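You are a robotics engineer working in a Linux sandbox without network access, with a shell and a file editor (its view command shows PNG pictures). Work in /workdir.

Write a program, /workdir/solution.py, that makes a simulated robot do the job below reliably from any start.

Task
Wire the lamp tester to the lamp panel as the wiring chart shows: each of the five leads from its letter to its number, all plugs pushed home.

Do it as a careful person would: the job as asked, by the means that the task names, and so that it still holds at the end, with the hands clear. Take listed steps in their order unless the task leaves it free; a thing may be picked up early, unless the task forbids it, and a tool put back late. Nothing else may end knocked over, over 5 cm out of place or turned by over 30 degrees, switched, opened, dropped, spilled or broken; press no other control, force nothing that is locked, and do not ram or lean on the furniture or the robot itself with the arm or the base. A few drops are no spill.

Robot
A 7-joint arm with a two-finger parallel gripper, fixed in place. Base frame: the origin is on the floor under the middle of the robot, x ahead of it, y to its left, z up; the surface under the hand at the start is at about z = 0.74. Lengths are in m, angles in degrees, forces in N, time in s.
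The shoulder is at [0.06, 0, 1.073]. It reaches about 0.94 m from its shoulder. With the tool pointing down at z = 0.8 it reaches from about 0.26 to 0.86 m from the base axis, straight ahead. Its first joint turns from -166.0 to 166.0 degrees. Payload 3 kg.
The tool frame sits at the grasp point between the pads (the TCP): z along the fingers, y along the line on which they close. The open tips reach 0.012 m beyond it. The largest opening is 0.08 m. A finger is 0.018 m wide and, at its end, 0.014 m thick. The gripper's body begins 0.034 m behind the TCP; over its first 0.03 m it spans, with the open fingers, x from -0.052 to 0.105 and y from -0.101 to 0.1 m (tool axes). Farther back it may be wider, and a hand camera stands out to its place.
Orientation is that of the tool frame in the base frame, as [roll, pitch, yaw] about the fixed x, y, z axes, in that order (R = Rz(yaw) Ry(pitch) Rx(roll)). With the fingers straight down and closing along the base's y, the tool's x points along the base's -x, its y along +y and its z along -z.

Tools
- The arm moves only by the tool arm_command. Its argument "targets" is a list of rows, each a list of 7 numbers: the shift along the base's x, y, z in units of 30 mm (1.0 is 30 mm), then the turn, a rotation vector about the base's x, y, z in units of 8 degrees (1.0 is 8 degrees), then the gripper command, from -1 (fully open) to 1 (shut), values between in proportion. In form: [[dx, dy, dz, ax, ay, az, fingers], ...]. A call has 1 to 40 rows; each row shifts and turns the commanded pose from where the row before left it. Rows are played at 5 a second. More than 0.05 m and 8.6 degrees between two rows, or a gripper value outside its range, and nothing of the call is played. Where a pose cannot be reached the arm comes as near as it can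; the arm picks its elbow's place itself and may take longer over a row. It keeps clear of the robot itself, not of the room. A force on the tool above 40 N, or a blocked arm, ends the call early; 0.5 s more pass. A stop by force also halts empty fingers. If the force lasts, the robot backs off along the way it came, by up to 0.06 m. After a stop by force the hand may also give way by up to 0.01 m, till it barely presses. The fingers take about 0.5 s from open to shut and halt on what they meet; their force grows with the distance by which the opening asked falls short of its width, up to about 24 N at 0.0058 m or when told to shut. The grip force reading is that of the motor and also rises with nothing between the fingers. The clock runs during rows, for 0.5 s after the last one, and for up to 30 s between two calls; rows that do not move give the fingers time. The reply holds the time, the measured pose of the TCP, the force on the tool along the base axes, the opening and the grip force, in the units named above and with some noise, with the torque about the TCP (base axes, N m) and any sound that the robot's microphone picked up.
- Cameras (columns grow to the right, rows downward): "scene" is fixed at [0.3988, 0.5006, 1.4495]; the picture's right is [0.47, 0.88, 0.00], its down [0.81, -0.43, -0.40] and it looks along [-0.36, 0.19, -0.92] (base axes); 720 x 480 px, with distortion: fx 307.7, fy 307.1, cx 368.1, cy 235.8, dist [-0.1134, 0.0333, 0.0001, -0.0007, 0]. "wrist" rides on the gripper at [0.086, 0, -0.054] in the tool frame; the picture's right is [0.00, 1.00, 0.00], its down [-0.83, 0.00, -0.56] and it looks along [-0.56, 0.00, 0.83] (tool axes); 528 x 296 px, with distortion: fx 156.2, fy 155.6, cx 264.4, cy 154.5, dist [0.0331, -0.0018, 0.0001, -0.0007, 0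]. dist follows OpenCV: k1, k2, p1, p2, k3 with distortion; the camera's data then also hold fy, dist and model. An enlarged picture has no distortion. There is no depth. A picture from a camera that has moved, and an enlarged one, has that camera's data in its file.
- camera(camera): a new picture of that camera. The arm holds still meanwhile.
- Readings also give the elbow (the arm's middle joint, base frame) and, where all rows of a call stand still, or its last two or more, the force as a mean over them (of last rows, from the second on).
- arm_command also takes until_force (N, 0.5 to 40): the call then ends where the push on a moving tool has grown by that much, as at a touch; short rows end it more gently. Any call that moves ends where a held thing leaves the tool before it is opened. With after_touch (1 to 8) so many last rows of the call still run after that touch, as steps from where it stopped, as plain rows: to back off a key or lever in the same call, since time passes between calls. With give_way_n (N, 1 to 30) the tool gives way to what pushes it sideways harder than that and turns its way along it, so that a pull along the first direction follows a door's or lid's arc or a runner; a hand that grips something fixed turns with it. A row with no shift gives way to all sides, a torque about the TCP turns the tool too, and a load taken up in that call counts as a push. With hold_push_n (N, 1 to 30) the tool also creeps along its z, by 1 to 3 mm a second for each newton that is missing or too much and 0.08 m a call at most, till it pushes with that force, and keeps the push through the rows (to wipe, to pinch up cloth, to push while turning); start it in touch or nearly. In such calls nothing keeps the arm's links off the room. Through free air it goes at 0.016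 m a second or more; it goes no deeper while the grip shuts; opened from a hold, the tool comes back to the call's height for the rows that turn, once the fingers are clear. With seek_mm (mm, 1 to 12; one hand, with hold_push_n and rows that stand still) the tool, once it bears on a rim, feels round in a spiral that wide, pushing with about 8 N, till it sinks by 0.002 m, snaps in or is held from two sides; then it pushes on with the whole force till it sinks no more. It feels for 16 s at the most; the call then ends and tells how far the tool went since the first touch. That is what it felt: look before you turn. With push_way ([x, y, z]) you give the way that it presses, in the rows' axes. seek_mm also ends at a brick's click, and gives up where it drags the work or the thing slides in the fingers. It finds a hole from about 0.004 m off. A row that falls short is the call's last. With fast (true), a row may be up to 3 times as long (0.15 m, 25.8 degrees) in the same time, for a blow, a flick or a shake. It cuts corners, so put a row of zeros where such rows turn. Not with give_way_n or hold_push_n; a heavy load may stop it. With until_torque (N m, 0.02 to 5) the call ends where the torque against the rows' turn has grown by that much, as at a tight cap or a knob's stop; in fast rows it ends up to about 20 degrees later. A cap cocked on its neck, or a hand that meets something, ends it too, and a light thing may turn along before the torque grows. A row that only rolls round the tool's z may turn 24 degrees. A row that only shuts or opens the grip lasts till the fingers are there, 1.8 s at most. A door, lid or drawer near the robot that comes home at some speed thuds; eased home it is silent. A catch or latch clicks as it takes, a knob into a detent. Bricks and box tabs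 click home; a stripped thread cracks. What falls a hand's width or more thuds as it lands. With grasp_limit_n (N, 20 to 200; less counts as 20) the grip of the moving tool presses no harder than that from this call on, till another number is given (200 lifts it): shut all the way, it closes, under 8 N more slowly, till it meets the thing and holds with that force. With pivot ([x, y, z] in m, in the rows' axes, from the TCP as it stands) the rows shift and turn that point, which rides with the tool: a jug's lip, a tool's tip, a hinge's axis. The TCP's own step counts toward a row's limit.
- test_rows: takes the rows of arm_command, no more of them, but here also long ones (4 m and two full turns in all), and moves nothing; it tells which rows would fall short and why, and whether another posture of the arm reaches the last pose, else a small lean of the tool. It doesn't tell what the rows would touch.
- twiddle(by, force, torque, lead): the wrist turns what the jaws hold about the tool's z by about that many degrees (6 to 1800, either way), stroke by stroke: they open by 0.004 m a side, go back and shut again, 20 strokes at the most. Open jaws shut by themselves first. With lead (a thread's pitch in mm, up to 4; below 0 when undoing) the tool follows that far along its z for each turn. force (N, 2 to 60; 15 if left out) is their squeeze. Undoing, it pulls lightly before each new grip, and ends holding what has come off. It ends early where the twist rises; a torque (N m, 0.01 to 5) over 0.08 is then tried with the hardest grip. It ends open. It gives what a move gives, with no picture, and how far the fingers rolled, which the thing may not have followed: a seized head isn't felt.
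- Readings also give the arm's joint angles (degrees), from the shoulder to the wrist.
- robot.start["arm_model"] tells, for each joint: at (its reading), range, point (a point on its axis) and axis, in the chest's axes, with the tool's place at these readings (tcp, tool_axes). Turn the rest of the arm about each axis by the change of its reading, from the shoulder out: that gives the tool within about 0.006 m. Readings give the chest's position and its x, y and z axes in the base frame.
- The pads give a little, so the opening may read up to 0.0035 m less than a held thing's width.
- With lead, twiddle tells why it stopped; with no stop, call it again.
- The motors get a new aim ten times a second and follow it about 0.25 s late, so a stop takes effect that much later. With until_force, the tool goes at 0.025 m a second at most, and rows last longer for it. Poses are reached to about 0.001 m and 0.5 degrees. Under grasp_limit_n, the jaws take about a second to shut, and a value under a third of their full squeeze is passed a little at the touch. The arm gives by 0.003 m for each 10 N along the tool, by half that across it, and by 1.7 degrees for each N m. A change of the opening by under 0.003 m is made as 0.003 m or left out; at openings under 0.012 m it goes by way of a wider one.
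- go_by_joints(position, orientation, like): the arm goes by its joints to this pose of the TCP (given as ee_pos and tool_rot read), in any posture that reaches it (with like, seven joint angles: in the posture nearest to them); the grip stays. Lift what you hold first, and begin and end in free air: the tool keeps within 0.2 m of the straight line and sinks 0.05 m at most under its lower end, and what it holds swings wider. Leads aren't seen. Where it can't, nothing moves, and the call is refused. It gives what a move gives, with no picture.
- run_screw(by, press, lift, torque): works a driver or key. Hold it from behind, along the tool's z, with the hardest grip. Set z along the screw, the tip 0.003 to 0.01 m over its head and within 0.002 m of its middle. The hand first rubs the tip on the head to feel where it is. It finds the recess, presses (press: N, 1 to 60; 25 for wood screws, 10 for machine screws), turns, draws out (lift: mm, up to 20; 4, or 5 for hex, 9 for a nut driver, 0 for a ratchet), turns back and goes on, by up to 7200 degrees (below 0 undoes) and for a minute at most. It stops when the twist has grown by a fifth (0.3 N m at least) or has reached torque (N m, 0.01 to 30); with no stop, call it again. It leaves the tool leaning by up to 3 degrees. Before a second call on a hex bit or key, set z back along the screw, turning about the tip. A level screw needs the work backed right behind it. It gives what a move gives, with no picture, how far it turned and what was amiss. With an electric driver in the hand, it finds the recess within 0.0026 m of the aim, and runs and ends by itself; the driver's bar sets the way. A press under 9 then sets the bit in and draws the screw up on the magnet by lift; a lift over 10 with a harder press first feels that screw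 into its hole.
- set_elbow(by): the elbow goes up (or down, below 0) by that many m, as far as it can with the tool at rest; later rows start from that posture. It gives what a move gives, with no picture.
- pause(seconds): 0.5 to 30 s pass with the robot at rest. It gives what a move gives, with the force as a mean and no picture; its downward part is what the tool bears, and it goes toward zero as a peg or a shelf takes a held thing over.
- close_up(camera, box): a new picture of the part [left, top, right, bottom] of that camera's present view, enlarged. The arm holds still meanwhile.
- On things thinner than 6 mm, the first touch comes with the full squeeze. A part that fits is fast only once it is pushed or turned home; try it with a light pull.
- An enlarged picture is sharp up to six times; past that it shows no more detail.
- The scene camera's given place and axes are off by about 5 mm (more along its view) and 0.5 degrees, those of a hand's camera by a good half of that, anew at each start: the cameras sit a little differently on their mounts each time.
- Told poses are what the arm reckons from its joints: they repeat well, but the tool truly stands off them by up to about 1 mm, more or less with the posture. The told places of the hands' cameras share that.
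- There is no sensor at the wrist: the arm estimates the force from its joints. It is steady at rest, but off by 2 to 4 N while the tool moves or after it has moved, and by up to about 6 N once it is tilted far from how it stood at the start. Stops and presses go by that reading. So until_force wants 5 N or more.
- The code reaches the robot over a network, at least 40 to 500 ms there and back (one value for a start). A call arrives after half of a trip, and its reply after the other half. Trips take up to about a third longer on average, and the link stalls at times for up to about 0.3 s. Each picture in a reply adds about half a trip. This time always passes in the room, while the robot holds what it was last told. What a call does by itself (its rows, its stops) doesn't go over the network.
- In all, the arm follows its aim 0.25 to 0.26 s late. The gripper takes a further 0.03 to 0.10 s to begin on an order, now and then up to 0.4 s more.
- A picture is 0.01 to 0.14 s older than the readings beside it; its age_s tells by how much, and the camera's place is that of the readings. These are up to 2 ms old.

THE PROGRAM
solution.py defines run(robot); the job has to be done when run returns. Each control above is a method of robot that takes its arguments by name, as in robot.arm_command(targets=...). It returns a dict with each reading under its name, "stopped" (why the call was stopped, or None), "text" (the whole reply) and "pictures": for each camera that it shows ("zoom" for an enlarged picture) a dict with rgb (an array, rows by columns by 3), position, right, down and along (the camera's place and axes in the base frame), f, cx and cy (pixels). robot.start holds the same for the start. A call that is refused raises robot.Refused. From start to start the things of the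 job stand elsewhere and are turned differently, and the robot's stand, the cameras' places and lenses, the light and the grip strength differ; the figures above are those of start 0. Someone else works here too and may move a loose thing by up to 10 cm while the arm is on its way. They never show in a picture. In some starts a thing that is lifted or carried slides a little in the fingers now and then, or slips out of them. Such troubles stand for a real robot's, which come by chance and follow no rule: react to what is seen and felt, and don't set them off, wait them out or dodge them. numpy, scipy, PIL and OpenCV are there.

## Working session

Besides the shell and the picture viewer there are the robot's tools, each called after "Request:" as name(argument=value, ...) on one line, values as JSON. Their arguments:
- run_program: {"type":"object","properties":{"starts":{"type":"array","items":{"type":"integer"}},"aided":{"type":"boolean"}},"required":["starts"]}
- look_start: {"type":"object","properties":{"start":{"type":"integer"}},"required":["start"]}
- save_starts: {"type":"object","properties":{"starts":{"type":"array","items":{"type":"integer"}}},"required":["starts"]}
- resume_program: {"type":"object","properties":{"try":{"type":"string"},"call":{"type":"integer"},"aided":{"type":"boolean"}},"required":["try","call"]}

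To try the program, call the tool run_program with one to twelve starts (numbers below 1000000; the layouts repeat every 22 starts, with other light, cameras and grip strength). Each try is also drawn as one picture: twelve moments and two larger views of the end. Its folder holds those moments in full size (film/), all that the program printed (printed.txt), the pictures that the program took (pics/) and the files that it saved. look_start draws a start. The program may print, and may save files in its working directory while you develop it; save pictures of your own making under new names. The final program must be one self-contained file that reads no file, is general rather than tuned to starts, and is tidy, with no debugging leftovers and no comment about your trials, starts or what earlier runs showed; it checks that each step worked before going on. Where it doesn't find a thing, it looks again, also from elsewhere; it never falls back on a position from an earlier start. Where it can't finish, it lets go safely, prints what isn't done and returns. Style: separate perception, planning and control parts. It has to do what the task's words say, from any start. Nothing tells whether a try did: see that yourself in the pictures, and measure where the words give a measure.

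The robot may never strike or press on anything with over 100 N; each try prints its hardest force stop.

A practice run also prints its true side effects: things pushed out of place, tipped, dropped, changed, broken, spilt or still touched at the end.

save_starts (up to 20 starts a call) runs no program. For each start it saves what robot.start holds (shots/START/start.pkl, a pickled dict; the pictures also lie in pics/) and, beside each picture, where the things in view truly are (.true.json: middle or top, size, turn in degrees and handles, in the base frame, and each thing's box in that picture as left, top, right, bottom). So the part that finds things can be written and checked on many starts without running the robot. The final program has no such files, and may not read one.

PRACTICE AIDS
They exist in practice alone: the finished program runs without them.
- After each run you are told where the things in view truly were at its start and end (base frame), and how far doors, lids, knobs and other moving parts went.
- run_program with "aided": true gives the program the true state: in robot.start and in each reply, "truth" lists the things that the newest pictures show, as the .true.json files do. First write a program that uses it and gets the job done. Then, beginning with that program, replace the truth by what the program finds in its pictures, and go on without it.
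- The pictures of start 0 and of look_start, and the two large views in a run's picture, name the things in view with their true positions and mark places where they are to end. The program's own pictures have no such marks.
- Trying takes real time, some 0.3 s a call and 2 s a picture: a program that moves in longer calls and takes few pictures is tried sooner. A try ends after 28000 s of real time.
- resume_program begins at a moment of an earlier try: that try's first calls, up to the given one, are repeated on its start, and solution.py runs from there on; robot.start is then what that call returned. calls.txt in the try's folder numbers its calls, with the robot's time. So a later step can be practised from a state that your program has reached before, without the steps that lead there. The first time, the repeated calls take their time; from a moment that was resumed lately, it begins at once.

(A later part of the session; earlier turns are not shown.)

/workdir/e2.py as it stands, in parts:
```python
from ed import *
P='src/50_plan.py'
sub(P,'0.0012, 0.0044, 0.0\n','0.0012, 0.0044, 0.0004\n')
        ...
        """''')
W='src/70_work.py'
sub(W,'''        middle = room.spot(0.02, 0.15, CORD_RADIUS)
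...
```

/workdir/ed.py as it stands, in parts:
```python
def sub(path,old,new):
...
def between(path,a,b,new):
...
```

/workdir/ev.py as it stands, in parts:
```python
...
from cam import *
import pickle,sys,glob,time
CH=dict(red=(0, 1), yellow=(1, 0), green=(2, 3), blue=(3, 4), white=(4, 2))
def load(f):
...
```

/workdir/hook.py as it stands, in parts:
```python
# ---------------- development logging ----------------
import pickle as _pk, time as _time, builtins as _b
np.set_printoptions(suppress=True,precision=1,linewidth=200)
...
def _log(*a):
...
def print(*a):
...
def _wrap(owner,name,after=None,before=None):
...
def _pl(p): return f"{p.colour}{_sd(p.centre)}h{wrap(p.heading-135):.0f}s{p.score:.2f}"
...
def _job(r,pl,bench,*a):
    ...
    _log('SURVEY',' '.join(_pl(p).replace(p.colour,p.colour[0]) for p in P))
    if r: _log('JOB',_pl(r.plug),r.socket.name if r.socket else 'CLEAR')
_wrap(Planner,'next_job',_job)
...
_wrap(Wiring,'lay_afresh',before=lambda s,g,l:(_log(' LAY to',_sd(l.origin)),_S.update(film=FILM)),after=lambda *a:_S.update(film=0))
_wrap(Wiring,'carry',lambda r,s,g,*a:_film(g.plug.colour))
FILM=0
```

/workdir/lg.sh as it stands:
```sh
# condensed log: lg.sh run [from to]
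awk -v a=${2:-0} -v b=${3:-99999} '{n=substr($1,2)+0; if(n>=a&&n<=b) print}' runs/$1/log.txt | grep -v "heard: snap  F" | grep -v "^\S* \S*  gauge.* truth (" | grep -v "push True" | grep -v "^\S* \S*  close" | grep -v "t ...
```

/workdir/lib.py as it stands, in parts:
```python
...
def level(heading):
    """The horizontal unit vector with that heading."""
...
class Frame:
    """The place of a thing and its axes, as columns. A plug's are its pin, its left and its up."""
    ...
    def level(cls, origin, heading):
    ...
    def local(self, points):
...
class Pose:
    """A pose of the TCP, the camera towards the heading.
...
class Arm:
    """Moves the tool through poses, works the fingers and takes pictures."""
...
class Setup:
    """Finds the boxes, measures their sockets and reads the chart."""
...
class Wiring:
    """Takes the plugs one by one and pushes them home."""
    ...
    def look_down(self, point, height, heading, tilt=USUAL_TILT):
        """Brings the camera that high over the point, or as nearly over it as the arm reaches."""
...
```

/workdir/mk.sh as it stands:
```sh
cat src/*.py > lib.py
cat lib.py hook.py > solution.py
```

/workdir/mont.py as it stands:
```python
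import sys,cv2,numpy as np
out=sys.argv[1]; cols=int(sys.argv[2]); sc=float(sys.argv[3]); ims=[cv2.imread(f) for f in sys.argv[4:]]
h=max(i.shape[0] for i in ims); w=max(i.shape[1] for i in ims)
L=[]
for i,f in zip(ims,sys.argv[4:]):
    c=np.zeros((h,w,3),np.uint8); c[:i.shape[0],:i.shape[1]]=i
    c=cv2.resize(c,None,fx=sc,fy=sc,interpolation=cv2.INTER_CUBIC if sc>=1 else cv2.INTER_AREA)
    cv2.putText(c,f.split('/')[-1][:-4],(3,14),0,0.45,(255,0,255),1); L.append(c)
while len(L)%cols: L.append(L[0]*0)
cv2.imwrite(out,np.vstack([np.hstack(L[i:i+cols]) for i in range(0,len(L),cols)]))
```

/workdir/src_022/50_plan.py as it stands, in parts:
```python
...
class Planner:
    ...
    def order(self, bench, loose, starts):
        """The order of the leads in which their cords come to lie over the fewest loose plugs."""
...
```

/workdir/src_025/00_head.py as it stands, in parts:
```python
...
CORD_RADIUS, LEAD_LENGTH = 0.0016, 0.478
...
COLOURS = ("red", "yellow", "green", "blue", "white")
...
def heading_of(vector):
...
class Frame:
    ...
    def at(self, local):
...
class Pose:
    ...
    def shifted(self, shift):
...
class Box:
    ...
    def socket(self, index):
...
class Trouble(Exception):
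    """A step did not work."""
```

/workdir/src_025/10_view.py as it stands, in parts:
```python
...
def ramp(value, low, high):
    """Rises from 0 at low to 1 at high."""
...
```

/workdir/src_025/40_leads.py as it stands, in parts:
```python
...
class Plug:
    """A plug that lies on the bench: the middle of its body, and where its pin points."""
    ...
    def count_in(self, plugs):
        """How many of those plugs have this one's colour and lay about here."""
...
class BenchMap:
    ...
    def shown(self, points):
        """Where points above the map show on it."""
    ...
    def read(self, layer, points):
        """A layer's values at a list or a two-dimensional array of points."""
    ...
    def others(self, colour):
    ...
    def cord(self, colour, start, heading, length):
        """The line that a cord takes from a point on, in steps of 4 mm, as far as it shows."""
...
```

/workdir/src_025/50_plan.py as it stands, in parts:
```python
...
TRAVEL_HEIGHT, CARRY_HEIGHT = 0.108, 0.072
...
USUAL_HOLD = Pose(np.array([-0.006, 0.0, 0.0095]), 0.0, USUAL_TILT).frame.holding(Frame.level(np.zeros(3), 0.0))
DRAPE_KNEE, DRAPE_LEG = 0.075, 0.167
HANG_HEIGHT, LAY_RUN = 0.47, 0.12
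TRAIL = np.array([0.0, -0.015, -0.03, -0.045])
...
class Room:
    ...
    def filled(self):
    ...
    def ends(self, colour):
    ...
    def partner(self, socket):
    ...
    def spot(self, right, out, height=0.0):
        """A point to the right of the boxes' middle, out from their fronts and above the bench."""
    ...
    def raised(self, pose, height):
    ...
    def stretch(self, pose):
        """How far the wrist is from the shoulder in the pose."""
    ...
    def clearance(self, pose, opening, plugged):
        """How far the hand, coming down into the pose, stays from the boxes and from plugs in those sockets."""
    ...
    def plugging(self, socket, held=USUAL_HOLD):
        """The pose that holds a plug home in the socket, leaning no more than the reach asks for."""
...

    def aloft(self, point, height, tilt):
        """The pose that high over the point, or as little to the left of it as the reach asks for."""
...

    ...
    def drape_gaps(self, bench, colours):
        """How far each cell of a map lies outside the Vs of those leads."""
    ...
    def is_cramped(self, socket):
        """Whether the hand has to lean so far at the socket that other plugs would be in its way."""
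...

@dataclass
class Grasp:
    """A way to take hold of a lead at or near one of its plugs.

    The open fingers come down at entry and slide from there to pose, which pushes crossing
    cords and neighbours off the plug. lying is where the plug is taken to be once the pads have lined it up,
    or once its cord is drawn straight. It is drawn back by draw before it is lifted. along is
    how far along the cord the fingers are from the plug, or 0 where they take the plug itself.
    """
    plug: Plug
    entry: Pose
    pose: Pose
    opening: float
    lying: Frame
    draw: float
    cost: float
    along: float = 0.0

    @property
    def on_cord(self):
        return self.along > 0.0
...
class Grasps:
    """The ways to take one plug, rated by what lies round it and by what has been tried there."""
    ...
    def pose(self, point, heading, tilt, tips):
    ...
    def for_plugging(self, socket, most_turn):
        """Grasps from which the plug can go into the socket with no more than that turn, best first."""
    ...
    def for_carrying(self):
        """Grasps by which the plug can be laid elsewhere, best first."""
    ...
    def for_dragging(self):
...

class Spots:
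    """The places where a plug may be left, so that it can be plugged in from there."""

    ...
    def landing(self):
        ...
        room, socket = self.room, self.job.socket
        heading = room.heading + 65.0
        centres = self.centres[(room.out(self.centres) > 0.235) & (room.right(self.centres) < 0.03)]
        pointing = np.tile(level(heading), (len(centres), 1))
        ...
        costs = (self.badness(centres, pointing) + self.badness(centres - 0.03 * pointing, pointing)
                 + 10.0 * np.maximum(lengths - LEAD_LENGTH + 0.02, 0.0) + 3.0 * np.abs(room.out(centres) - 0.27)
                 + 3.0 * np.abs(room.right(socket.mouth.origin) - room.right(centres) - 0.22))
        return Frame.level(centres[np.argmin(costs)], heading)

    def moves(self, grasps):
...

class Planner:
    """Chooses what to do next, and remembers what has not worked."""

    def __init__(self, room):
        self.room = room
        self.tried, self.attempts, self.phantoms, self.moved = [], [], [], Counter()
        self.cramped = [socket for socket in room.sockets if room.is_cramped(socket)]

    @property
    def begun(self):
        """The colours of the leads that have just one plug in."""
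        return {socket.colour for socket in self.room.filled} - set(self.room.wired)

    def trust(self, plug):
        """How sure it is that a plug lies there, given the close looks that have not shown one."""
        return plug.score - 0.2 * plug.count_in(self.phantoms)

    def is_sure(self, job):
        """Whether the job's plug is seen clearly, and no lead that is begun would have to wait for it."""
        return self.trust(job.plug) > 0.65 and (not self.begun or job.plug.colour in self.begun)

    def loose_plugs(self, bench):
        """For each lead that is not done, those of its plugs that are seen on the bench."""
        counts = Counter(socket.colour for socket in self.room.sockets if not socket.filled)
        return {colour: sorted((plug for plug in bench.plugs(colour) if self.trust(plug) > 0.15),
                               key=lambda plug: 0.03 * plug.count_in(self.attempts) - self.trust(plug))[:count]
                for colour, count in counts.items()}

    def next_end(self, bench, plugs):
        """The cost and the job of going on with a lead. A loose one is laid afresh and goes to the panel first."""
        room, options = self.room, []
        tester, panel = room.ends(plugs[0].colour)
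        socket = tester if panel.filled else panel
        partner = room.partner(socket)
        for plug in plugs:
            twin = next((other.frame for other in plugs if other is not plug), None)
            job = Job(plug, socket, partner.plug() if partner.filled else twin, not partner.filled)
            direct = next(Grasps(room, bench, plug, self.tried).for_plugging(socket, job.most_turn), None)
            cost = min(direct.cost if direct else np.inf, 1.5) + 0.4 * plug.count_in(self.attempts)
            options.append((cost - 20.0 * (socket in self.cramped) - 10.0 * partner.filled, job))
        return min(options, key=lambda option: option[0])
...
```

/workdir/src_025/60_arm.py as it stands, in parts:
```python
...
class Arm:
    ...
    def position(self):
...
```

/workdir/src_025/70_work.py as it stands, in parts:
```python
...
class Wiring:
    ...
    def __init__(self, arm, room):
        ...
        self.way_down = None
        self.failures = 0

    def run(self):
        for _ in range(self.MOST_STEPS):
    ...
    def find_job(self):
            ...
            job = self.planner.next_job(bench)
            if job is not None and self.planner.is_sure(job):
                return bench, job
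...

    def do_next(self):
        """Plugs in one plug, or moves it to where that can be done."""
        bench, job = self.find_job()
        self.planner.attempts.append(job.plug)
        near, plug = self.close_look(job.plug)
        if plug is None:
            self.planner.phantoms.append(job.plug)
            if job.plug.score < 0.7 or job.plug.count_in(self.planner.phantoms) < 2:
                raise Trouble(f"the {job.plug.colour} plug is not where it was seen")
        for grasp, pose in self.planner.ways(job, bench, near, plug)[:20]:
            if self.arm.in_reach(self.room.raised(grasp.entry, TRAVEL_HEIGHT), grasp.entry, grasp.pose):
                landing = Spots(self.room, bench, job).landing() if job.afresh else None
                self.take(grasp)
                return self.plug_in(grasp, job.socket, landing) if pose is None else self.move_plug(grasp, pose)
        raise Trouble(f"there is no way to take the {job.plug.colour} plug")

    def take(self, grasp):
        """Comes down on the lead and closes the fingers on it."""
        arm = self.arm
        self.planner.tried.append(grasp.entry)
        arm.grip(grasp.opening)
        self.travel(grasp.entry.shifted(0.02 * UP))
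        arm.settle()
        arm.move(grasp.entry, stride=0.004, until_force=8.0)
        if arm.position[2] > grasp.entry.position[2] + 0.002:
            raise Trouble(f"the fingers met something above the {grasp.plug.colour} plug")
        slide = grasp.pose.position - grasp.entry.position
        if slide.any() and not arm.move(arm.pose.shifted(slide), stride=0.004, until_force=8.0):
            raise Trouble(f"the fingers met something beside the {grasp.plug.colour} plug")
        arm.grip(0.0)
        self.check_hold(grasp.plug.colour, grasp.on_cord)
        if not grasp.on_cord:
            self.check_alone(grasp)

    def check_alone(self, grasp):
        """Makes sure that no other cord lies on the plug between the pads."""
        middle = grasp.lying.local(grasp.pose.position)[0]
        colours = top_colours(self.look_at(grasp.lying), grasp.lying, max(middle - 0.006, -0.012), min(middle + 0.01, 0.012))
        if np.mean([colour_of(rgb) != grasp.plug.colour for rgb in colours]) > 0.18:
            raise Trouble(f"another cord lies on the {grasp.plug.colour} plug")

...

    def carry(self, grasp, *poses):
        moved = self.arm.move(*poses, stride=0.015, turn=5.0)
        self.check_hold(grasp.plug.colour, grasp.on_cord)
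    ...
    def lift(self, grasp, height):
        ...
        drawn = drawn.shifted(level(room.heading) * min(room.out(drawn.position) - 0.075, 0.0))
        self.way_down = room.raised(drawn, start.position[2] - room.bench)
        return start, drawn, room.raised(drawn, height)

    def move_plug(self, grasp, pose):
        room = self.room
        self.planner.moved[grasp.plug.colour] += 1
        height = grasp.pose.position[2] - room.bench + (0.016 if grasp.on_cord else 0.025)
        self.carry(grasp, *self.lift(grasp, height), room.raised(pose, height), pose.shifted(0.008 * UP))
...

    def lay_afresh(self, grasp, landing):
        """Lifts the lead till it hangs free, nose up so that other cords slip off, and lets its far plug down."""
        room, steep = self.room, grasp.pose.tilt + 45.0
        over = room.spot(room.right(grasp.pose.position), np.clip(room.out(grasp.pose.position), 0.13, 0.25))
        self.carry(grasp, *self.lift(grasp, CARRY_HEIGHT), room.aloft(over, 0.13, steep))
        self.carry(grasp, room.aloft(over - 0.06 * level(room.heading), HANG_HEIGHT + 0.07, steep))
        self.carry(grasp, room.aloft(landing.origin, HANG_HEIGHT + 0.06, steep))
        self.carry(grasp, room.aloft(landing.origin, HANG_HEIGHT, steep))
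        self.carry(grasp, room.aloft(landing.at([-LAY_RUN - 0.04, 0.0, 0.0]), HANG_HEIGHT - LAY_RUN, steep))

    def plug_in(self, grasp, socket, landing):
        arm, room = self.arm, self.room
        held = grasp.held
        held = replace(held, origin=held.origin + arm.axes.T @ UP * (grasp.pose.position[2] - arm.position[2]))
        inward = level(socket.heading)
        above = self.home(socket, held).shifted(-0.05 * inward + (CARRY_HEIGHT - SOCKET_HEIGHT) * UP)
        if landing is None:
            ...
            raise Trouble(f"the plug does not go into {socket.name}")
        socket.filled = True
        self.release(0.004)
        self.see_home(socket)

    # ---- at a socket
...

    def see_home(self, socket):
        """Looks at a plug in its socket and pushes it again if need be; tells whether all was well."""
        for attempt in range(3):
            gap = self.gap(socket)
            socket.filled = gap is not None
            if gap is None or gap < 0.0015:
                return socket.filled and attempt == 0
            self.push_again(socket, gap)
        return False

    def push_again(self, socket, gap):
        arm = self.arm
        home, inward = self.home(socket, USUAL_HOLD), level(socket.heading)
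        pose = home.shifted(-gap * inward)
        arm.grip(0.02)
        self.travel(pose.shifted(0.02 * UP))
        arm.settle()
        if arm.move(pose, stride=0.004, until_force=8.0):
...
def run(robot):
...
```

View /workdir/v/a.png

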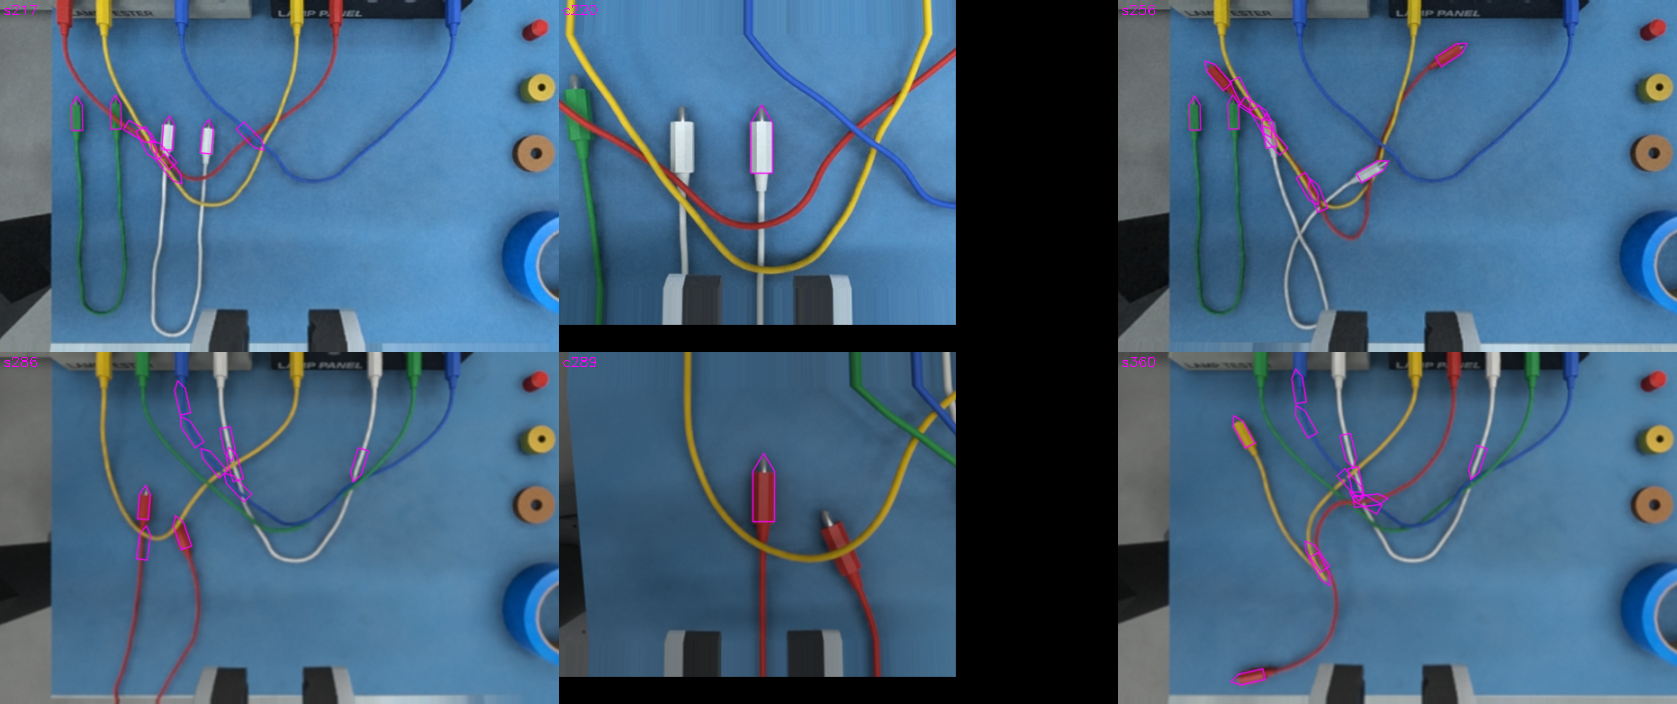

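```bash
cd /workdir && awk '{n=substr($1,2)+0; if(n>=274&&n<=380) print}' runs/025_start84/log.txt | grep -v SURVEY | cut -c1-200; sh lg2.sh 025_start84 580 800| cut -c1-200; python3 - <<'E'
import pickle,cv2,numpy as np
D=pickle.load(open('runs/025_start84/D.pkl','rb'))
fs=[]
for g in D['gauge']:
    if 274<g[0]<380:
        f=f'v/g{g[0]}.png'; cv2.imwrite(f,np.asarray(g[1]['rgb'])[:,:,::-1]); fs.append(f)
print(fs)
import subprocess; subprocess.run(['python3','mont.py','v/a.png','3','0.8']+fs+['runs/025_start84/s308.png','runs/025_start84/s351.png'])
E
```

```text
[274 496s] JOB white(102,171)h-63s0.95 socket 3 of the panel
[277 504s]  close white(104,171)h-64s0.97 (array([-1.4,  1.2,  5. ]), -8, 109)
[278 504s]  grasp body cost 0.53 skew 0 tilt 38 off -6.0 tips 1.2 slide 10 draw 0.036
[289 528s]  alone [('w', 144)]
[289 528s]  took w 0.0117 off [ 0.3 -0.2  0.4] F [ 1.2 -1.6  0.2]
[289 528s]  LAY to (3,250)
[298 564s]  gauge [-7.5 -0.1 -1.1 13.6  0.1] 0.29 white truth (array([-4.5,  1. ,  5.2]), -8, 108)
[298 564s] PRINT Trying again: what the fingers hold is not a white plug. w 0.0116
[308 598s] JOB green(-92,110)h2s0.94 socket 4 of the panel
[311 606s]  close green(-90,112)h1s1.00 (array([ 0. ,  0.1, -1. ]), 0, 90)
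[312 606s]  grasp body cost 0.00 skew 0 tilt 29 off -6.0 tips 1.2 slide 0 draw 0.008
[320 618s]  alone [('g', 143), ('b', 1)]
[320 618s]  took w 0.0111 off [0.2 0.1 0.4] F [ 0.6 -2.2  0.3]
[320 618s]  LAY to (103,270)
[328 644s]  gauge [-0.2 -0.2 -1.4 -0.2  0.1] 0.57 green truth (array([ 0.7,  0.7, -0.6]), 0, 90)
[334 651s]    cmd {'until_force': 26.0} stop: stopped in row 26: the force on the tool changed by as much as was ask heard: snap  F [0.2, -5.9, 2.6] w 0.0111
[334 657s]  push True lean 0.0 plug-home [-0.   0.1  0.5] w 0.0111 F [ 0.2 -5.9  2.6]
[339 662s]  gauge [ 2.7 -0.4 -0.   0.2  0.5] 0.6 green truth (array([ 3.3,  1.2, -0.1]), 1, 90)
[342 666s] JOB white(30,228)h81s0.92 socket 3 of the panel
[345 674s] JOB white(34,229)h80s0.95 socket 3 of the panel
[348 682s] JOB white(24,230)h81s0.86 socket 3 of the panel
[351 689s] JOB white(69,179)h-78s0.83 socket 3 of the panel
[354 699s]  close white(33,228)h80s1.00 (array([-1. , -0.3,  3. ]), -2, 92)
[355 699s]  grasp body cost 0.34 skew 0 tilt 29 off -6.0 tips 1.2 slide 24 draw 0.008
[364 715s]  alone [('w', 124), ('b', 20)]
[364 715s]  took w 0.0111 off [-0.4  0.   0.8] F [-1.  -1.3  0.5]
[364 715s]  LAY to (-27,250)
[372 741s]  gauge [-5.2 -0.3  0.2 20.2 -0.3] 0.25 white truth (array([-18.6,   0.4,   3.1]), -3, 93)
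[372 741s] PRINT Trying again: what the fingers hold is not a white plug. w 0.0111
[380 758s] JOB red(169,61)h-54s0.93 socket 2 of the panel
580 white(151,206)h56s0.96 p3
583 white(155,206)h56s0.97 p3
586 white(94,319)h-29s0.89 p3
589 white(151,203)h56s0.95 p3 | b c0.00 k0 t29 o-6 L(3,250)
624 white(128,332)h87s0.90 t5 | b c0.03 k0 t29 o-6 PUSHFAIL !!no loose plug is in view. w 0.0111 !!no loose plug is in view. w 0.0111 !!no loose plug is in view. w 0.0111 !!no loose plug is in view. w
['v/g298.png', 'v/g328.png', 'v/g339.png', 'v/g372.png']
```

View /workdir/v/a.png

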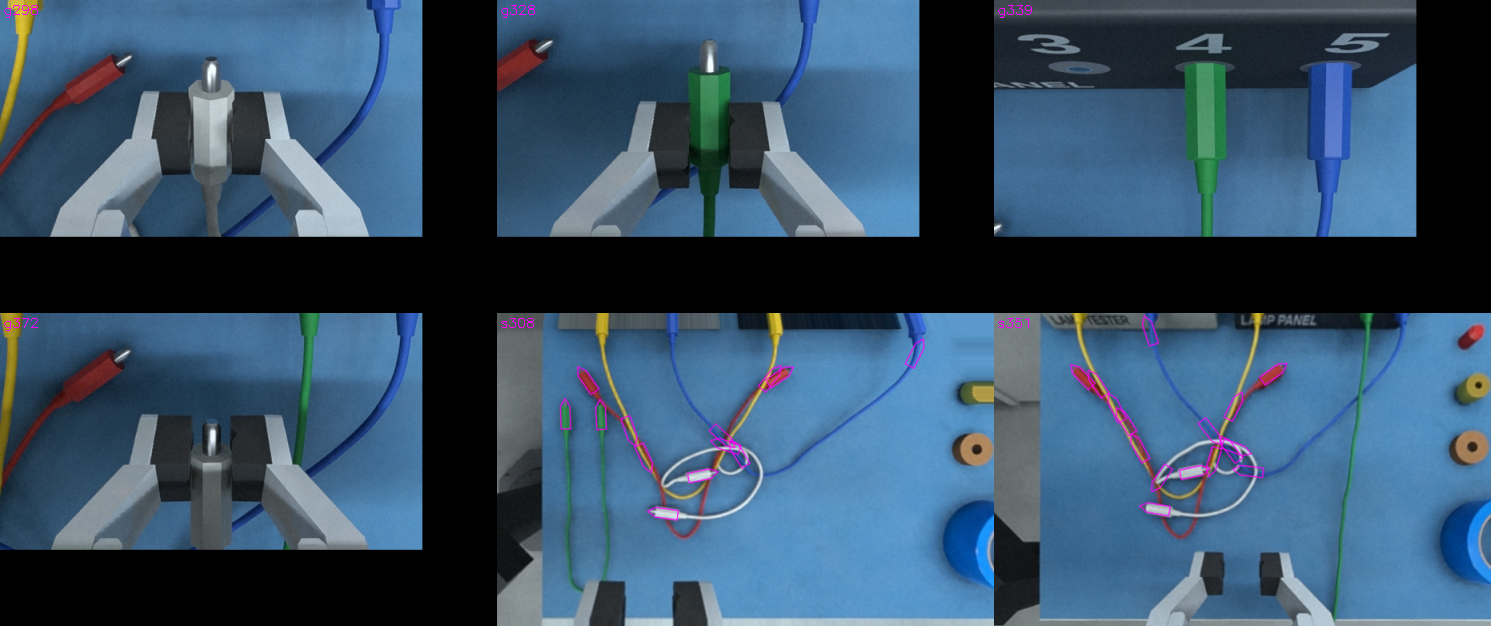

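```bash
cd /workdir && cat > t27.py <<'E'
import pickle,glob,sys,numpy as np
from lib import *
rows=[]
for f in sorted(glob.glob(sys.argv[1])):
    D=pickle.load(open(f+'/D.pkl','rb')); first={}
    for n,p,o,ax,spans,r,t in D['gauge']:
        if spans[0]!=0.005 or t is None or r[1]<0.3: continue
        k=tuple(np.round(o,3)); tr=Frame(o,ax).local(t['centre'])[0]*1e3; g=r[0][0]*1e3
        if k in first: rows.append((f[-2:],n,g-first[k][0],tr-first[k][1],3-g,3-tr))
        else: first[k]=(g,tr)
    a=np.array(list(first.values())); print(f[-2:],'first gap',(3-a[:,0]).round(1),'true',(3-a[:,1]).round(1).min(),(3-a[:,1]).round(1).max())
R=np.array([r[2:] for r in rows]); e=R[:,0]-R[:,1]
print(len(R),'err pct',np.percentile(e,[0,1,5,50,95,99,100]).round(2))
print([(r[0],r[1],round(r[2],1),round(r[3],1)) for r in rows if r[2]<-0.35 or r[3]<-0.35])
E
python3 t27.py 'runs/025*' | sed 's/np.float64//g'
```

```text
53 first gap [ 0.3  0.4 -0.  -0.2  0.1  0.4 -0.1 -0.1  0.4 -0.2] true 0.2 1.1
67 first gap [-0.4  0.1 -0.   0.1 -0.1  0.2 -0.2  0.  -0.2 -0.1] true 0.4 0.7
68 first gap [ 0.2 -0.1  0.4  0.4 -0.   0.1  0.2  0.   0.2] true -0.2 0.6
69 first gap [-0.1  0.   0.1  0.2  0.2  0.2  0.1 -0.4 -0.1 -0.1] true -0.4 0.6
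72 first gap [ 0.4  0.7 -0.1  0.  -0.   0.1  0.1  0.6  0.1  0.3] true -0.5 0.4
73 first gap [-0.3  0.1  0.1  0.5 -0.1  0.3  0.1  0.1 -0.1 -0.1] true 0.2 1.2
74 first gap [ 0.1  0.4 -0.1  0.2  0.1 -0.  -0.1  0.1 -0.1  0.2] true -0.4 0.3
75 first gap [-0.   0.   0.   0.   0.1  0.1  0.1  0.2 -0.1  0. ] true 0.2 1.2
80 first gap [-0.   0.5 -0.3 -0.   0.1 -0.1 -0.6 -0.2 -0.   0. ] true -0.5 0.5
82 first gap [ 0.2  0.1 -0.1 -0.2  0.2  0.5 -0.1  0.2 -0.  -0.1] true -0.2 0.9
84 first gap [0.2 0.2 0.2 0.4 0.1 0.3 0.3 0.5 0.3] true -0.3 0.7
86 first gap [ 0.1  0.   0.3  0.  -0.1  0.4  0.1  0.   0.1 -0.3] true -0.3 0.8
145 err pct [-0.86 -0.81 -0.47 -0.02  0.59  0.73  0.88]
[('53', 355, (0.0), (-0.7)), ('69', 354, (0.0), (-0.7)), ('74', 326, (-0.4), (0.0)), ('74', 332, (-3.0), (-2.8)), ('74', 385, (0.0), (-0.7)), ('74', 421, (-0.0), (-0.7)), ('75', 343, (-4.7), (-4.2)), ('75', 374, (-2.7), (-3.5)), ('80', 366, (-0.5), (0.0)), ('82', 389, (-0.1), (-0.7)), ('82', 395, (-2.0), (-1.4)), ('82', 432, (-0.1), (-0.7)), ('84', 240, (-0.5), (-0.7)), ('84', 246, (-1.0), (-1.4)), ('84', 457, (-0.7), (-0.7)), ('84', 463, (-1.0), (-1.4)), ('84', 466, (-0.0), (-0.7)), ('84', 472, (-0.7), (-0.7)), ('86', 363, (-0.5), (0.0)), ('86', 366, (-0.4), (0.0))]
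```

```bash
cd /workdir && python3 - <<'E'
from ed import *
P='src/50_plan.py'; W='src/70_work.py'
sub(P,"HANG_HEIGHT, LAY_RUN = 0.47, 0.12","HANG_TILT, HANG_HEIGHT, LAY_RUN = 95.0, 0.478, 0.12")
sub(P,"heading = room.heading + 65.0","heading = room.heading + 80.0")
sub(P,"""        centres = self.centres[(room.out(self.centres) > 0.235) & (room.right(self.centres) < 0.03)]""",
"""        centres = self.centres[(np.abs(room.out(self.centres) - 0.27) < 0.015) & (room.right(self.centres) < 0.03)]""")
sub(P,"""                 + 10.0 * np.maximum(lengths - LEAD_LENGTH + 0.02, 0.0) + 3.0 * np.abs(room.out(centres) - 0.27)
""","""                 + 10.0 * np.maximum(lengths - LEAD_LENGTH + 0.02, 0.0)
""")
between(W,"    def lay_afresh(","    def plug_in(",'''    def lay_afresh(self, grasp, landing):
        """Lifts the lead till it hangs free, lets its far plug down at the landing and lays the cord from there.

        It rises nose up and close to the boxes, so that plugged cords that lie over it slip off.
        The far plug comes down slowly, which stills its swing.
        """
        room = self.room
        right, over = room.right(grasp.pose.position), landing.at([0.02, -0.01, 0.0])
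        self.carry(grasp, *self.lift(grasp, CARRY_HEIGHT), room.aloft(room.spot(right, 0.1), 0.11, grasp.pose.tilt),
                   room.aloft(room.spot(right, 0.075), 0.135, 70.0), room.aloft(room.spot(right, 0.055), 0.18))
        self.carry(grasp, room.aloft(room.spot(right, 0.055), HANG_HEIGHT + 0.07))
        self.carry(grasp, room.aloft(over, HANG_HEIGHT + 0.06), room.aloft(over, HANG_HEIGHT + 0.015))
        self.carry(grasp, room.aloft(over, HANG_HEIGHT - 0.012), stride=0.0015)
        self.carry(grasp, room.aloft(landing.at([-LAY_RUN - 0.03, 0.0, 0.0]), HANG_HEIGHT - LAY_RUN))

''')
sub(P,"def aloft(self, point, height, tilt):","def aloft(self, point, height, tilt=HANG_TILT):")
sub(W,"""    def carry(self, grasp, *poses):
        moved = self.arm.move(*poses, stride=0.015, turn=5.0)""","""    def carry(self, grasp, *poses, stride=0.015):
        moved = self.arm.move(*poses, stride=stride, turn=5.0)""")
sub(W,"""        self.way_down = room.raised(drawn, start.position[2] - room.bench)
""","""        self.way_down = room.raised(drawn, min(start.position[2] - room.bench, 0.023))
""")
between(W,"    def see_home(","    def push_again(",'''    def see_home(self, socket):
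        """Looks at a plug in its socket and pushes it again if it has come back; tells whether all was well."""
        for attempt in range(3):
            gap = self.gap(socket)
            socket.filled = gap is not None
            if gap is None:
                return False
            if gap < min(self.seated.get(socket, np.inf) + 0.0006, 0.0015):
                self.seated.setdefault(socket, gap)
                return attempt == 0
            self.push_again(socket, gap)
        return False

''')
sub(W,"""        self.failures = 0

    def run(""","""        self.seated = {}
        self.failures = 0

    def run(""")
sub(W,"""        socket.filled = True
        self.release(0.004)
""","""        socket.filled = True
        self.seated.pop(socket, None)
        self.release(0.004)
""")
sub(W,"""        pose = home.shifted(-gap * inward)
        arm.grip(0.02)
""","""        pose = home.shifted(-gap * inward)
        self.seated.pop(socket, None)
        arm.grip(0.02)
""")
sub('hook.py',"_wrap(Wiring,'carry',lambda r,s,g,*a:","_wrap(Wiring,'carry',lambda r,s,g,*a,**k:")
E
python3 - <<'E'
import sys; sys.path.insert(0,'/workdir')
import os; os.chdir('/workdir'); os.system('sh mk.sh')
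from ev import *
for run in ('025_start84','025_start82','025_start67','025_start53','025_start69'):
    n,room,mk,truth,cell=next(load('runs/'+run))
    print(run,room.front.origin.round(3),'P5 lean',room.plugging(room.ends('blue')[1]).lean, 'P4',room.plugging(room.ends('green')[1]).lean,room.clearance(room.plugging(room.ends('blue')[1]),0.02,[room.ends('green')[1]]).round(4))
    for right in (-0.22,0,0.22):
        o=[]
        for out,h,t in ((.1,.11,29),(.075,.135,70),(.055,.18,95),(.055,.548,95),(.26,.53,95)):
            p=room.aloft(room.spot(right,out),h,t); o.append(f"{(room.right(p.position)-right)*1000:.0f}/{p.lean:.0f}/{room.stretch(p):.2f}/{p.heading-heading_of(p.position):.0f}")
        print('  ',right,o)
E
```

```text
025_start84 [0.135 0.637 0.74 ] P5 lean 0.0 P4 0.0 0.0063
   -0.22 ['0/0/0.27/52', '-0/0/0.26/49', '0/0/0.28/47', '0/0/0.29/47', '0/0/0.26/74']
   0 ['0/0/0.46/65', '-0/0/0.45/63', '-0/0/0.46/61', '-0/0/0.47/61', '0/0/0.45/80']
   0.22 ['0/0/0.66/72', '0/0/0.66/70', '0/0/0.67/69', '0/0/0.68/69', '0/0/0.66/83']
025_start82 [0.346 0.636 0.74 ] P5 lean 26.0 P4 10.0 -0.0015
   -0.22 ['-0/0/0.35/78', '-0/0/0.36/75', '-0/0/0.38/73', '-0/0/0.39/73', '-0/0/0.44/97']
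   0 ['-0/0/0.57/82', '-0/0/0.58/80', '0/0/0.59/78', '0/0/0.59/78', '-0/0/0.63/95']
   0.22 ['-20/20/0.71/83', '-60/20/0.71/81', '-100/0/0.70/80', '-100/0/0.71/80', '-120/-26/0.71/94']
025_start67 [0.381 0.601 0.74 ] P5 lean 20.0 P4 6.0 0.0006
   -0.22 ['-0/0/0.35/83', '-0/0/0.37/80', '-0/0/0.38/78', '-0/0/0.39/78', '-0/0/0.47/102']
   0 ['-0/0/0.57/85', '-0/0/0.58/83', '-0/0/0.59/82', '-0/0/0.60/82', '-0/0/0.65/99']
   0.22 ['-0/28/0.71/87', '-60/22/0.71/85', '-100/0/0.71/83', '-100/0/0.71/83', '-140/-18/0.71/98']
025_start53 [0.24  0.531 0.74 ] P5 lean 0.0 P4 0.0 0.0063
   -0.22 ['0/0/0.20/72', '0/0/0.22/68', '0/0/0.24/65', '0/0/0.26/65', '0/0/0.33/100']
   0 ['0/0/0.42/79', '-0/0/0.43/77', '0/0/0.44/75', '0/0/0.45/75', '0/0/0.50/96']
   0.22 ['-0/0/0.64/82', '-0/0/0.65/80', '-0/0/0.66/79', '-0/0/0.66/79', '0/0/0.69/94']
025_start69 [0.17  0.672 0.74 ] P5 lean 4.0 P4 0.0 0.0063
   -0.22 ['-0/0/0.31/56', '0/0/0.30/53', '0/0/0.31/52', '0/0/0.33/52', '0/0/0.30/76']
   0 ['0/0/0.50/67', '0/0/0.50/65', '0/0/0.51/63', '0/0/0.52/63', '0/0/0.50/81']
   0.22 ['-0/0/0.71/73', '0/0/0.71/71', '0/-14/0.71/70', '-20/0/0.70/69', '0/0/0.71/83']
```

```bash
cd /workdir && cat lib.py - > solution.py <<'E'

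def run(robot):
    arm=Arm(robot); room=Setup(arm).room(); w=Wiring(arm,room)
    w.look_down(room.spot(0.02,0.17),0.31,room.heading)
    for right in (-0.23,-0.2,-0.16,-0.1,0.0,0.1,0.2):
        out=[]
        for land in (-0.19,0.02):
            L=Frame.level(room.spot(land,0.27),room.heading+80); over=L.at([0.02,-0.01,0])
            poses=[room.aloft(room.spot(right,.1),.11,29),room.aloft(room.spot(right,.075),.135,70),room.aloft(room.spot(right,.055),.18),room.aloft(room.spot(right,.055),.548),
               room.aloft(over,.538),room.aloft(over,.466),room.aloft(L.at([-.15,0,0]),.358),Pose(room.spot(0.04,0.11,0.13),room.heading,29)]
            steps=arm.steps(poses,0.06,20.0)
            t=robot.test_rows(targets=arm.rows(steps))['text']
            out.append('ok' if 'every row is in reach' in t else str([round(room.stretch(p),2) for p in poses])+str([len(arm.steps(poses[:k+1],.06,20)) for k in range(8)])+t[:200])
        print(right,out)
E
```

```text
(no output)
```

Request:
run_program(starts=[53,84,82])

```text
start 53: the program ran to its end; ended at 37 s after 39 calls; force stops 0; side effects: none; picture: runs/026_start53/film.png
truly, at the start (base frame, m): green lead middle [0.269, 0.252, 0.743]; green plug middle [0.163, 0.322, 0.746], turned -133.0 degrees; green plug middle [0.193, 0.354, 0.746], turned -133.0 degrees; white lead middle [0.333, 0.371, 0.744]; white plug middle [0.214, 0.411, 0.746], turned -115.0 degrees; white plug middle [0.234, 0.451, 0.746], turned -121.0 degrees; red lead middle [0.409, 0.334, 0.744]; red plug middle [0.317, 0.418, 0.746], turned -151.0 degrees; red plug middle [0.353, 0.451, 0.746], turned -146.0 degrees; blue lead middle [0.365, 0.415, 0.743]; blue plug middle [0.279, 0.509, 0.746], turned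 -144.0 degrees; blue plug middle [0.317, 0.532, 0.746], turned -146.0 degrees; yellow lead middle [0.525, 0.392, 0.743]; yellow plug middle [0.468, 0.505, 0.746], turned -163.0 degrees; yellow plug middle [0.51, 0.518, 0.746], turned -163.0 degrees; wiring chart middle [0.029, 0.743, 0.873], turned 46.0 degrees
truly, at the end (base frame, m): green lead middle [0.269, 0.252, 0.743]; green plug middle [0.163, 0.322, 0.746], turned -133.0 degrees; green plug middle [0.193, 0.354, 0.746], turned -133.0 degrees; white lead middle [0.333, 0.371, 0.744]; white plug middle [0.214, 0.411, 0.746], turned -115.0 degrees; white plug middle [0.234, 0.451, 0.746], turned -121.0 degrees; red lead middle [0.409, 0.334, 0.744]; red plug middle [0.317, 0.418, 0.746], turned -151.0 degrees; red plug middle [0.353, 0.451, 0.746], turned -146.0 degrees; blue lead middle [0.365, 0.415, 0.743]; blue plug middle [0.279, 0.509, 0.746], turned -144.0 degrees; blue plug middle [0.317, 0.532, 0.746], turned -146.0 degrees; yellow lead middle [0.525, 0.392, 0.743]; yellow plug middle [0.468, 0.505, 0.746], turned -163.0 degrees; yellow plug middle [0.51, 0.518, 0.746], turned -163.0 degrees; brake washer middle [0.558, 0.637, 0.744], turned 45.0 degrees
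-0.23 ['ok', 'ok']
-0.2 ['ok', 'ok']
-0.16 ['ok', 'ok']
-0.1 ['ok', 'ok']
0.0 ['ok', 'ok']
0.1 ['ok', 'ok']
0.2 ['ok', 'ok']

start 84: the program ran to its end; ended at 34 s after 39 calls; force stops 0; side effects: none; picture: runs/026_start84/film.png
truly, at the start (base frame, m): green lead middle [0.176, 0.343, 0.743]; green plug middle [0.071, 0.414, 0.746], turned -134.0 degrees; green plug middle [0.101, 0.445, 0.746], turned -134.0 degrees; white lead middle [0.254, 0.388, 0.743]; white plug middle [0.157, 0.469, 0.746], turned -140.0 degrees; white plug middle [0.19, 0.498, 0.746], turned -140.0 degrees; red lead middle [0.26, 0.503, 0.743]; red plug middle [0.168, 0.59, 0.746], turned -143.0 degrees; red plug middle [0.203, 0.616, 0.746], turned -143.0 degrees; blue lead middle [0.406, 0.542, 0.743]; blue plug middle [0.289, 0.591, 0.746], turned -122.0 degrees; blue plug middle [0.313, 0.628, 0.746], turned -122.0 degrees; yellow lead middle [0.354, 0.594, 0.743]; yellow plug middle [0.234, 0.651, 0.746], turned -126.0 degrees; yellow plug middle [0.27, 0.679, 0.746], turned -117.0 degrees
truly, at the end (base frame, m): green lead middle [0.176, 0.343, 0.743]; green plug middle [0.071, 0.414, 0.746], turned -134.0 degrees; green plug middle [0.101, 0.445, 0.746], turned -134.0 degrees; white lead middle [0.254, 0.388, 0.743]; white plug middle [0.157, 0.469, 0.746], turned -140.0 degrees; white plug middle [0.19, 0.498, 0.746], turned -140.0 degrees; red lead middle [0.26, 0.503, 0.743]; red plug middle [0.168, 0.59, 0.746], turned -143.0 degrees; red plug middle [0.203, 0.616, 0.746], turned -143.0 degrees; blue lead middle [0.406, 0.542, 0.743]; blue plug middle [0.289, 0.591, 0.746], turned -122.0 degrees; blue plug middle [0.313, 0.628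, 0.746], turned -122.0 degrees; yellow lead middle [0.354, 0.594, 0.743]; yellow plug middle [0.234, 0.651, 0.746], turned -126.0 degrees; yellow plug middle [0.27, 0.679, 0.746], turned -117.0 degrees; brake washer middle [0.452, 0.743, 0.744], turned 45.0 degrees
-0.23 ['ok', 'ok']
-0.2 ['ok', 'ok']
-0.16 ['ok', 'ok']
-0.1 ['ok', 'ok']
0.0 ['ok', 'ok']
0.1 ['ok', 'ok']
0.2 ['ok', 'ok']

start 82: the program ran to its end; ended at 34 s after 39 calls; force stops 0; side effects: none; picture: runs/026_start82/film.png
truly, at the start (base frame, m): green lead middle [0.383, 0.34, 0.743]; green plug middle [0.284, 0.42, 0.746], turned -139.0 degrees; green plug middle [0.318, 0.449, 0.746], turned -138.0 degrees; white lead middle [0.386, 0.409, 0.743]; white plug middle [0.315, 0.514, 0.746], turned -156.0 degrees; white plug middle [0.355, 0.531, 0.746], turned -156.0 degrees; red lead middle [0.511, 0.518, 0.743]; red plug middle [0.396, 0.567, 0.746], turned -124.0 degrees; red plug middle [0.418, 0.606, 0.746], turned -121.0 degrees; blue lead middle [0.576, 0.485, 0.743]; blue plug middle [0.493, 0.58, 0.746], turned -146.0 degrees; blue plug middle [0.534, 0.606, 0.746], turned -148.0 degrees; yellow lead middle [0.558, 0.588, 0.744]; yellow plug middle [0.455, 0.659, 0.746], turned -137.0 degrees; yellow plug middle [0.484, 0.693, 0.746], turned -140.0 degrees
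truly, at the end (base frame, m): green lead middle [0.383, 0.34, 0.743]; green plug middle [0.284, 0.42, 0.746], turned -139.0 degrees; green plug middle [0.318, 0.449, 0.746], turned -138.0 degrees; white lead middle [0.386, 0.409, 0.743]; white plug middle [0.315, 0.514, 0.746], turned -156.0 degrees; white plug middle [0.355, 0.531, 0.746], turned -156.0 degrees; red lead middle [0.511, 0.518, 0.743]; red plug middle [0.396, 0.567, 0.746], turned -124.0 degrees; red plug middle [0.418, 0.606, 0.746], turned -121.0 degrees; blue lead middle [0.576, 0.485, 0.743]; blue plug middle [0.493, 0.58, 0.746], turned -146.0 degrees; blue plug middle [0.534, 0.606, 0.746], turned -148.0 degrees; yellow lead middle [0.558, 0.588, 0.744]; yellow plug middle [0.455, 0.659, 0.746], turned -137.0 degrees; yellow plug middle [0.484, 0.693, 0.746], turned -140.0 degrees; brake washer middle [0.665, 0.742, 0.744], turned 45.0 degrees
-0.23 ['ok', 'ok']
-0.2 ['ok', 'ok']
-0.16 ['ok', 'ok']
-0.1 ['ok', 'ok']
0.0 ['ok', 'ok']
0.1 ['ok', 'ok']
0.2 ['ok', 'ok']
```

```bash
cd /workdir && python3 - <<'E'
from ed import *
P='src/50_plan.py'; W='src/70_work.py'
between(P,"@dataclass\nclass Job:","class Spots:",'''@dataclass
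class Job:
    """A plug and the socket that it is to go into.

    other_end is where the lead's other plug is, if that is known. With afresh, the whole lead
    is lifted clear on the way and laid back on top of the others. source is the socket that
    the plug has to be pulled out of first, if any.
    """
    plug: Plug
    socket: Socket
    other_end: Frame | None
    afresh: bool
    source: Socket | None = None

    @property
    def most_turn(self):
        return 360.0 if self.afresh else 130.0


''')
between(P,"class Planner:",None,'''class Planner:
    """Chooses what to do next, and remembers what has not worked."""

    def __init__(self, room):
        self.room = room
        self.tried, self.attempts, self.phantoms = [], [], []
        self.cramped = [socket for socket in room.sockets if room.is_cramped(socket)]

    def tries(self, colour):
        return sum(plug.colour == colour for plug in self.attempts)

    def forget(self, colour):
        """Forgets the troubles with a lead that now lies otherwise."""
        self.attempts = [plug for plug in self.attempts if plug.colour != colour]
        self.phantoms = [plug for plug in self.phantoms if plug.colour != colour]

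    def trust(self, plug):
        """How sure it is that a plug lies there, given the close looks that have not shown one."""
        return plug.score - 0.2 * plug.count_in(self.phantoms)

    def loose_plugs(self, bench, colour):
        """What is seen of a lead's plugs on the bench, the most promising first."""
        return sorted((plug for plug in bench.plugs(colour) if self.trust(plug) > 0.15),
                      key=lambda plug: 0.03 * plug.count_in(self.attempts) - self.trust(plug))

    def first_end(self, bench, plugs):
        """The cost and the job of beginning a lead. It is laid afresh and goes to the panel first."""
        socket, options = self.room.ends(plugs[0].colour)[1], []
        for plug in plugs:
            job = Job(plug, socket, next((other.frame for other in plugs if other is not plug), None), True)
            direct = next(Grasps(self.room, bench, plug, self.tried).for_plugging(socket, job.most_turn), None)
            cost = min(direct.cost if direct else np.inf, 1.5) + 0.4 * plug.count_in(self.attempts)
            options.append((cost - 20.0 * (socket in self.cramped), job))
        return min(options, key=lambda option: option[0])

    def second_end(self, bench, filled):
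        """The job of finishing a lead. Where its free plug is not to be had, the lead is pulled out again."""
        plugs, weary = self.loose_plugs(bench, filled.colour), self.tries(filled.colour) >= 3
        if plugs and self.trust(plugs[0]) > 0.55 and not weary:
            return Job(plugs[0], self.room.partner(filled), filled.plug(), False)
        plug = Plug(filled.colour, filled.plug().origin, filled.heading, 1.0 if weary else 0.55)
        return Job(plug, self.room.ends(filled.colour)[1], None, True, filled)

    def next_job(self, bench):
        """Finishes a lead, or begins the first of the order in which the fewest cords come to lie over loose plugs."""
        room = self.room
        for socket in room.filled:
            if not room.partner(socket).filled:
                return self.second_end(bench, socket)
        seen = [self.loose_plugs(bench, colour)[:2] for colour in COLOURS if colour not in room.wired]
        loose = {plugs[0].colour: plugs for plugs in seen if plugs}
        starts = {colour: self.first_end(bench, plugs) for colour, plugs in loose.items()}
        shades = {colour: ramp(-room.drape_gaps(bench, [colour]), -0.04, -0.015) for colour in COLOURS}
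        cover = {(colour, later): bench.read(shades[colour], [plug.centre for plug in loose[later]]).sum()
                 for colour, later in product(COLOURS, loose)}

        def cost(order):
            covers = [sum(cover[colour, later] for colour in (*room.wired, *order[:n])) for n, later in enumerate(order)]
            return starts[order[0]][0] + sum(0.4 * covered + 0.1 * covered ** 2 for covered in covers)
        return starts[min(permutations(loose), key=cost)[0]][1] if loose else None

    def ways(self, job, bench, near, plug):
        """Grasps for the job, best first, each with the pose to leave the plug in, or None to plug it in.

        bench is the view of the whole bench and near is the close one. plug is what that showed,
        or None; then the lead can still be taken by its cord. A lead that has one plug in can be
        pulled out again, so it needs no risky way.
        """
        room = self.room
        wide, ways, grasps = Grasps(room, bench, job.plug, self.tried), [], []
        if plug is not None:
            again = Grasps(room, bench, replace(plug, centre=bench.shown(plug.centre)), self.tried)
            wide = again if len(again.cord) > len(wide.cord) - 4 else wide
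            close = Grasps(room, near, plug, self.tried)
            grasps = [*islice(close.for_carrying(), 12), *close.for_dragging()]
            ways = [(grasp.cost, grasp, None) for grasp in islice(close.for_plugging(job.socket, job.most_turn), 12)]
        grasps = [grasp for grasp in (*grasps, *wide.for_dragging()) if plug or grasp.cost < 1.5]
        ways += [(cost + 0.15 * (self.tries(job.plug.colour) - 1), grasp, pose)
                 for cost, grasp, pose in Spots(room, bench, job).moves(grasps)]
        return [(grasp, pose) for cost, grasp, pose in sorted(ways, key=lambda way: way[0])
                if job.afresh or cost < 1.3]
''')
sub(W,"self.planner.is_sure(job):","self.planner.trust(job.plug) > 0.65:")
sub(W,"""        self.planner.moved[grasp.plug.colour] += 1
""","")
between(W,"    def do_next(","    def take(",'''    def do_next(self):
        """Plugs in one plug, or moves it to where that can be done."""
        bench, job = self.find_job()
        self.planner.attempts.append(job.plug)
        landing = Spots(self.room, bench, job).landing() if job.afresh else None
        grasp, pose = self.pick_up(job, bench) if job.source is None else (self.pull_out(job), None)
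        if pose is None:
            self.plug_in(grasp, job.socket, landing)
        else:
            self.move_plug(grasp, pose)

    def pick_up(self, job, bench):
        """Takes hold of the job's lead; gives the grasp, and the pose to leave it in unless it can be plugged in."""
        near, plug = self.close_look(job.plug)
        if plug is None:
            self.planner.phantoms.append(job.plug)
            if job.plug.score < 0.7 or job.plug.count_in(self.planner.phantoms) < 2:
                raise Trouble(f"the {job.plug.colour} plug is not where it was seen")
        for grasp, pose in self.planner.ways(job, bench, near, plug)[:20]:
            if self.arm.in_reach(self.room.raised(grasp.entry, TRAVEL_HEIGHT), grasp.entry, grasp.pose):
                self.take(grasp)
                return grasp, pose
        raise Trouble(f"there is no way to take the {job.plug.colour} plug")

    def pull_out(self, job):
        """Pulls the job's plug out of the socket that it is in; gives the grasp."""
        socket = job.source
        home = self.home(socket, USUAL_HOLD)
        seated = Grasp(job.plug, home, home, 0.018, socket.plug(), 0.0, 0.0)
        pulled = replace(seated, pose=home.shifted(-0.03 * level(socket.heading)), lying=socket.plug(0.03))
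        self.take(seated)
        self.arm.move(pulled.pose, stride=0.003)
        self.check_hold(socket.colour)
        if not self.arm.heard("pop"):
            self.arm.sounds.append("pop")
            raise Trouble(f"the plug does not come out of {socket.name}")
        socket.filled = False
        return pulled

''')
sub(W,"""        self.seated.pop(socket, None)
        self.release(0.004)
        self.see_home""","""        self.seated.pop(socket, None)
        self.planner.forget(socket.colour)
        self.release(0.004)
        self.see_home""")
sub('hook.py',"if r: _log('JOB',_pl(r.plug),r.socket.name if r.socket else 'CLEAR')","if r: _log('JOB',_pl(r.plug)+('PULL' if r.source else ''),r.socket.name)")
E
grep -n "Counter" src/*.py | head
```

```text
src/00_head.py:7:from collections import Counter
```

```bash
cd /workdir && python3 - <<'E'
from ed import *
P='src/50_plan.py'; W='src/70_work.py'
between(W,"        self.arm.move(pulled.pose, stride=0.003)","        socket.filled = False\n        return pulled",'''        self.carry(pulled, pulled.pose, stride=0.003)
        self.arm.heard("pop")
''')
sub('src/00_head.py',"from collections import Counter\n","")
sub('hook.py',"import pickle as _pk,","from collections import Counter\nimport pickle as _pk,")
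sub('ev.py',"import pickle,sys,glob,time","import pickle,sys,glob,time\nfrom collections import Counter")
E
sed -i 's/^FILM=0/FILM=1/' hook.py; sed -i 's/r=_S\[.arm.\].robot.camera(camera=.scene.); cv2.imwrite/r=_S["arm"].robot.camera(camera="scene"); cv2.imwrite/' hook.py; sh mk.sh; python3 - <<'E'
import sys; sys.path.insert(0,'/workdir')
from ev import *
for run,ns in (('025_start84',(256,308,342,380)),('025_start68',(183,295,398))):
  for n,room,mk,truth,cell in load('runs/'+run):
    if n in ns:
        pl=Planner(room); b=mk(); j=pl.next_job(b); print(run,n,j.plug.colour,round(j.plug.score,2),j.socket.name,j.afresh,j.source and j.source.name, j.afresh and room.front.local(Spots(room,b,j).landing().origin).round(3))
E
```

```text
025_start84 256 white 0.96 P3 True None [-0.26   0.11   0.006]
025_start84 308 green 0.94 P4 True None [-0.27   0.01   0.006]
025_start84 342 green 0.55 P4 True P4 [-0.26  -0.01   0.006]
025_start84 380 green 0.55 P4 True P4 [-0.26   0.14   0.006]
025_start68 183 white 0.55 P3 True P3 [-0.27   0.11   0.006]
025_start68 295 yellow 0.9 T2 False None False
025_start68 398 white 0.55 P3 True P3 [-0.26   0.12   0.006]
```

```bash
cd /workdir && cat >> hook.py <<'E'
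FORCE={'blue','green'}
def _force(pl,bench,filled):
    if filled.colour in FORCE:
        FORCE.discard(filled.colour); pl.attempts+=[Plug(filled.colour,np.zeros(3),0.0)]*3
_wrap(Planner,'second_end',before=_force)
E
sh mk.sh
```

```text
(no output)
```

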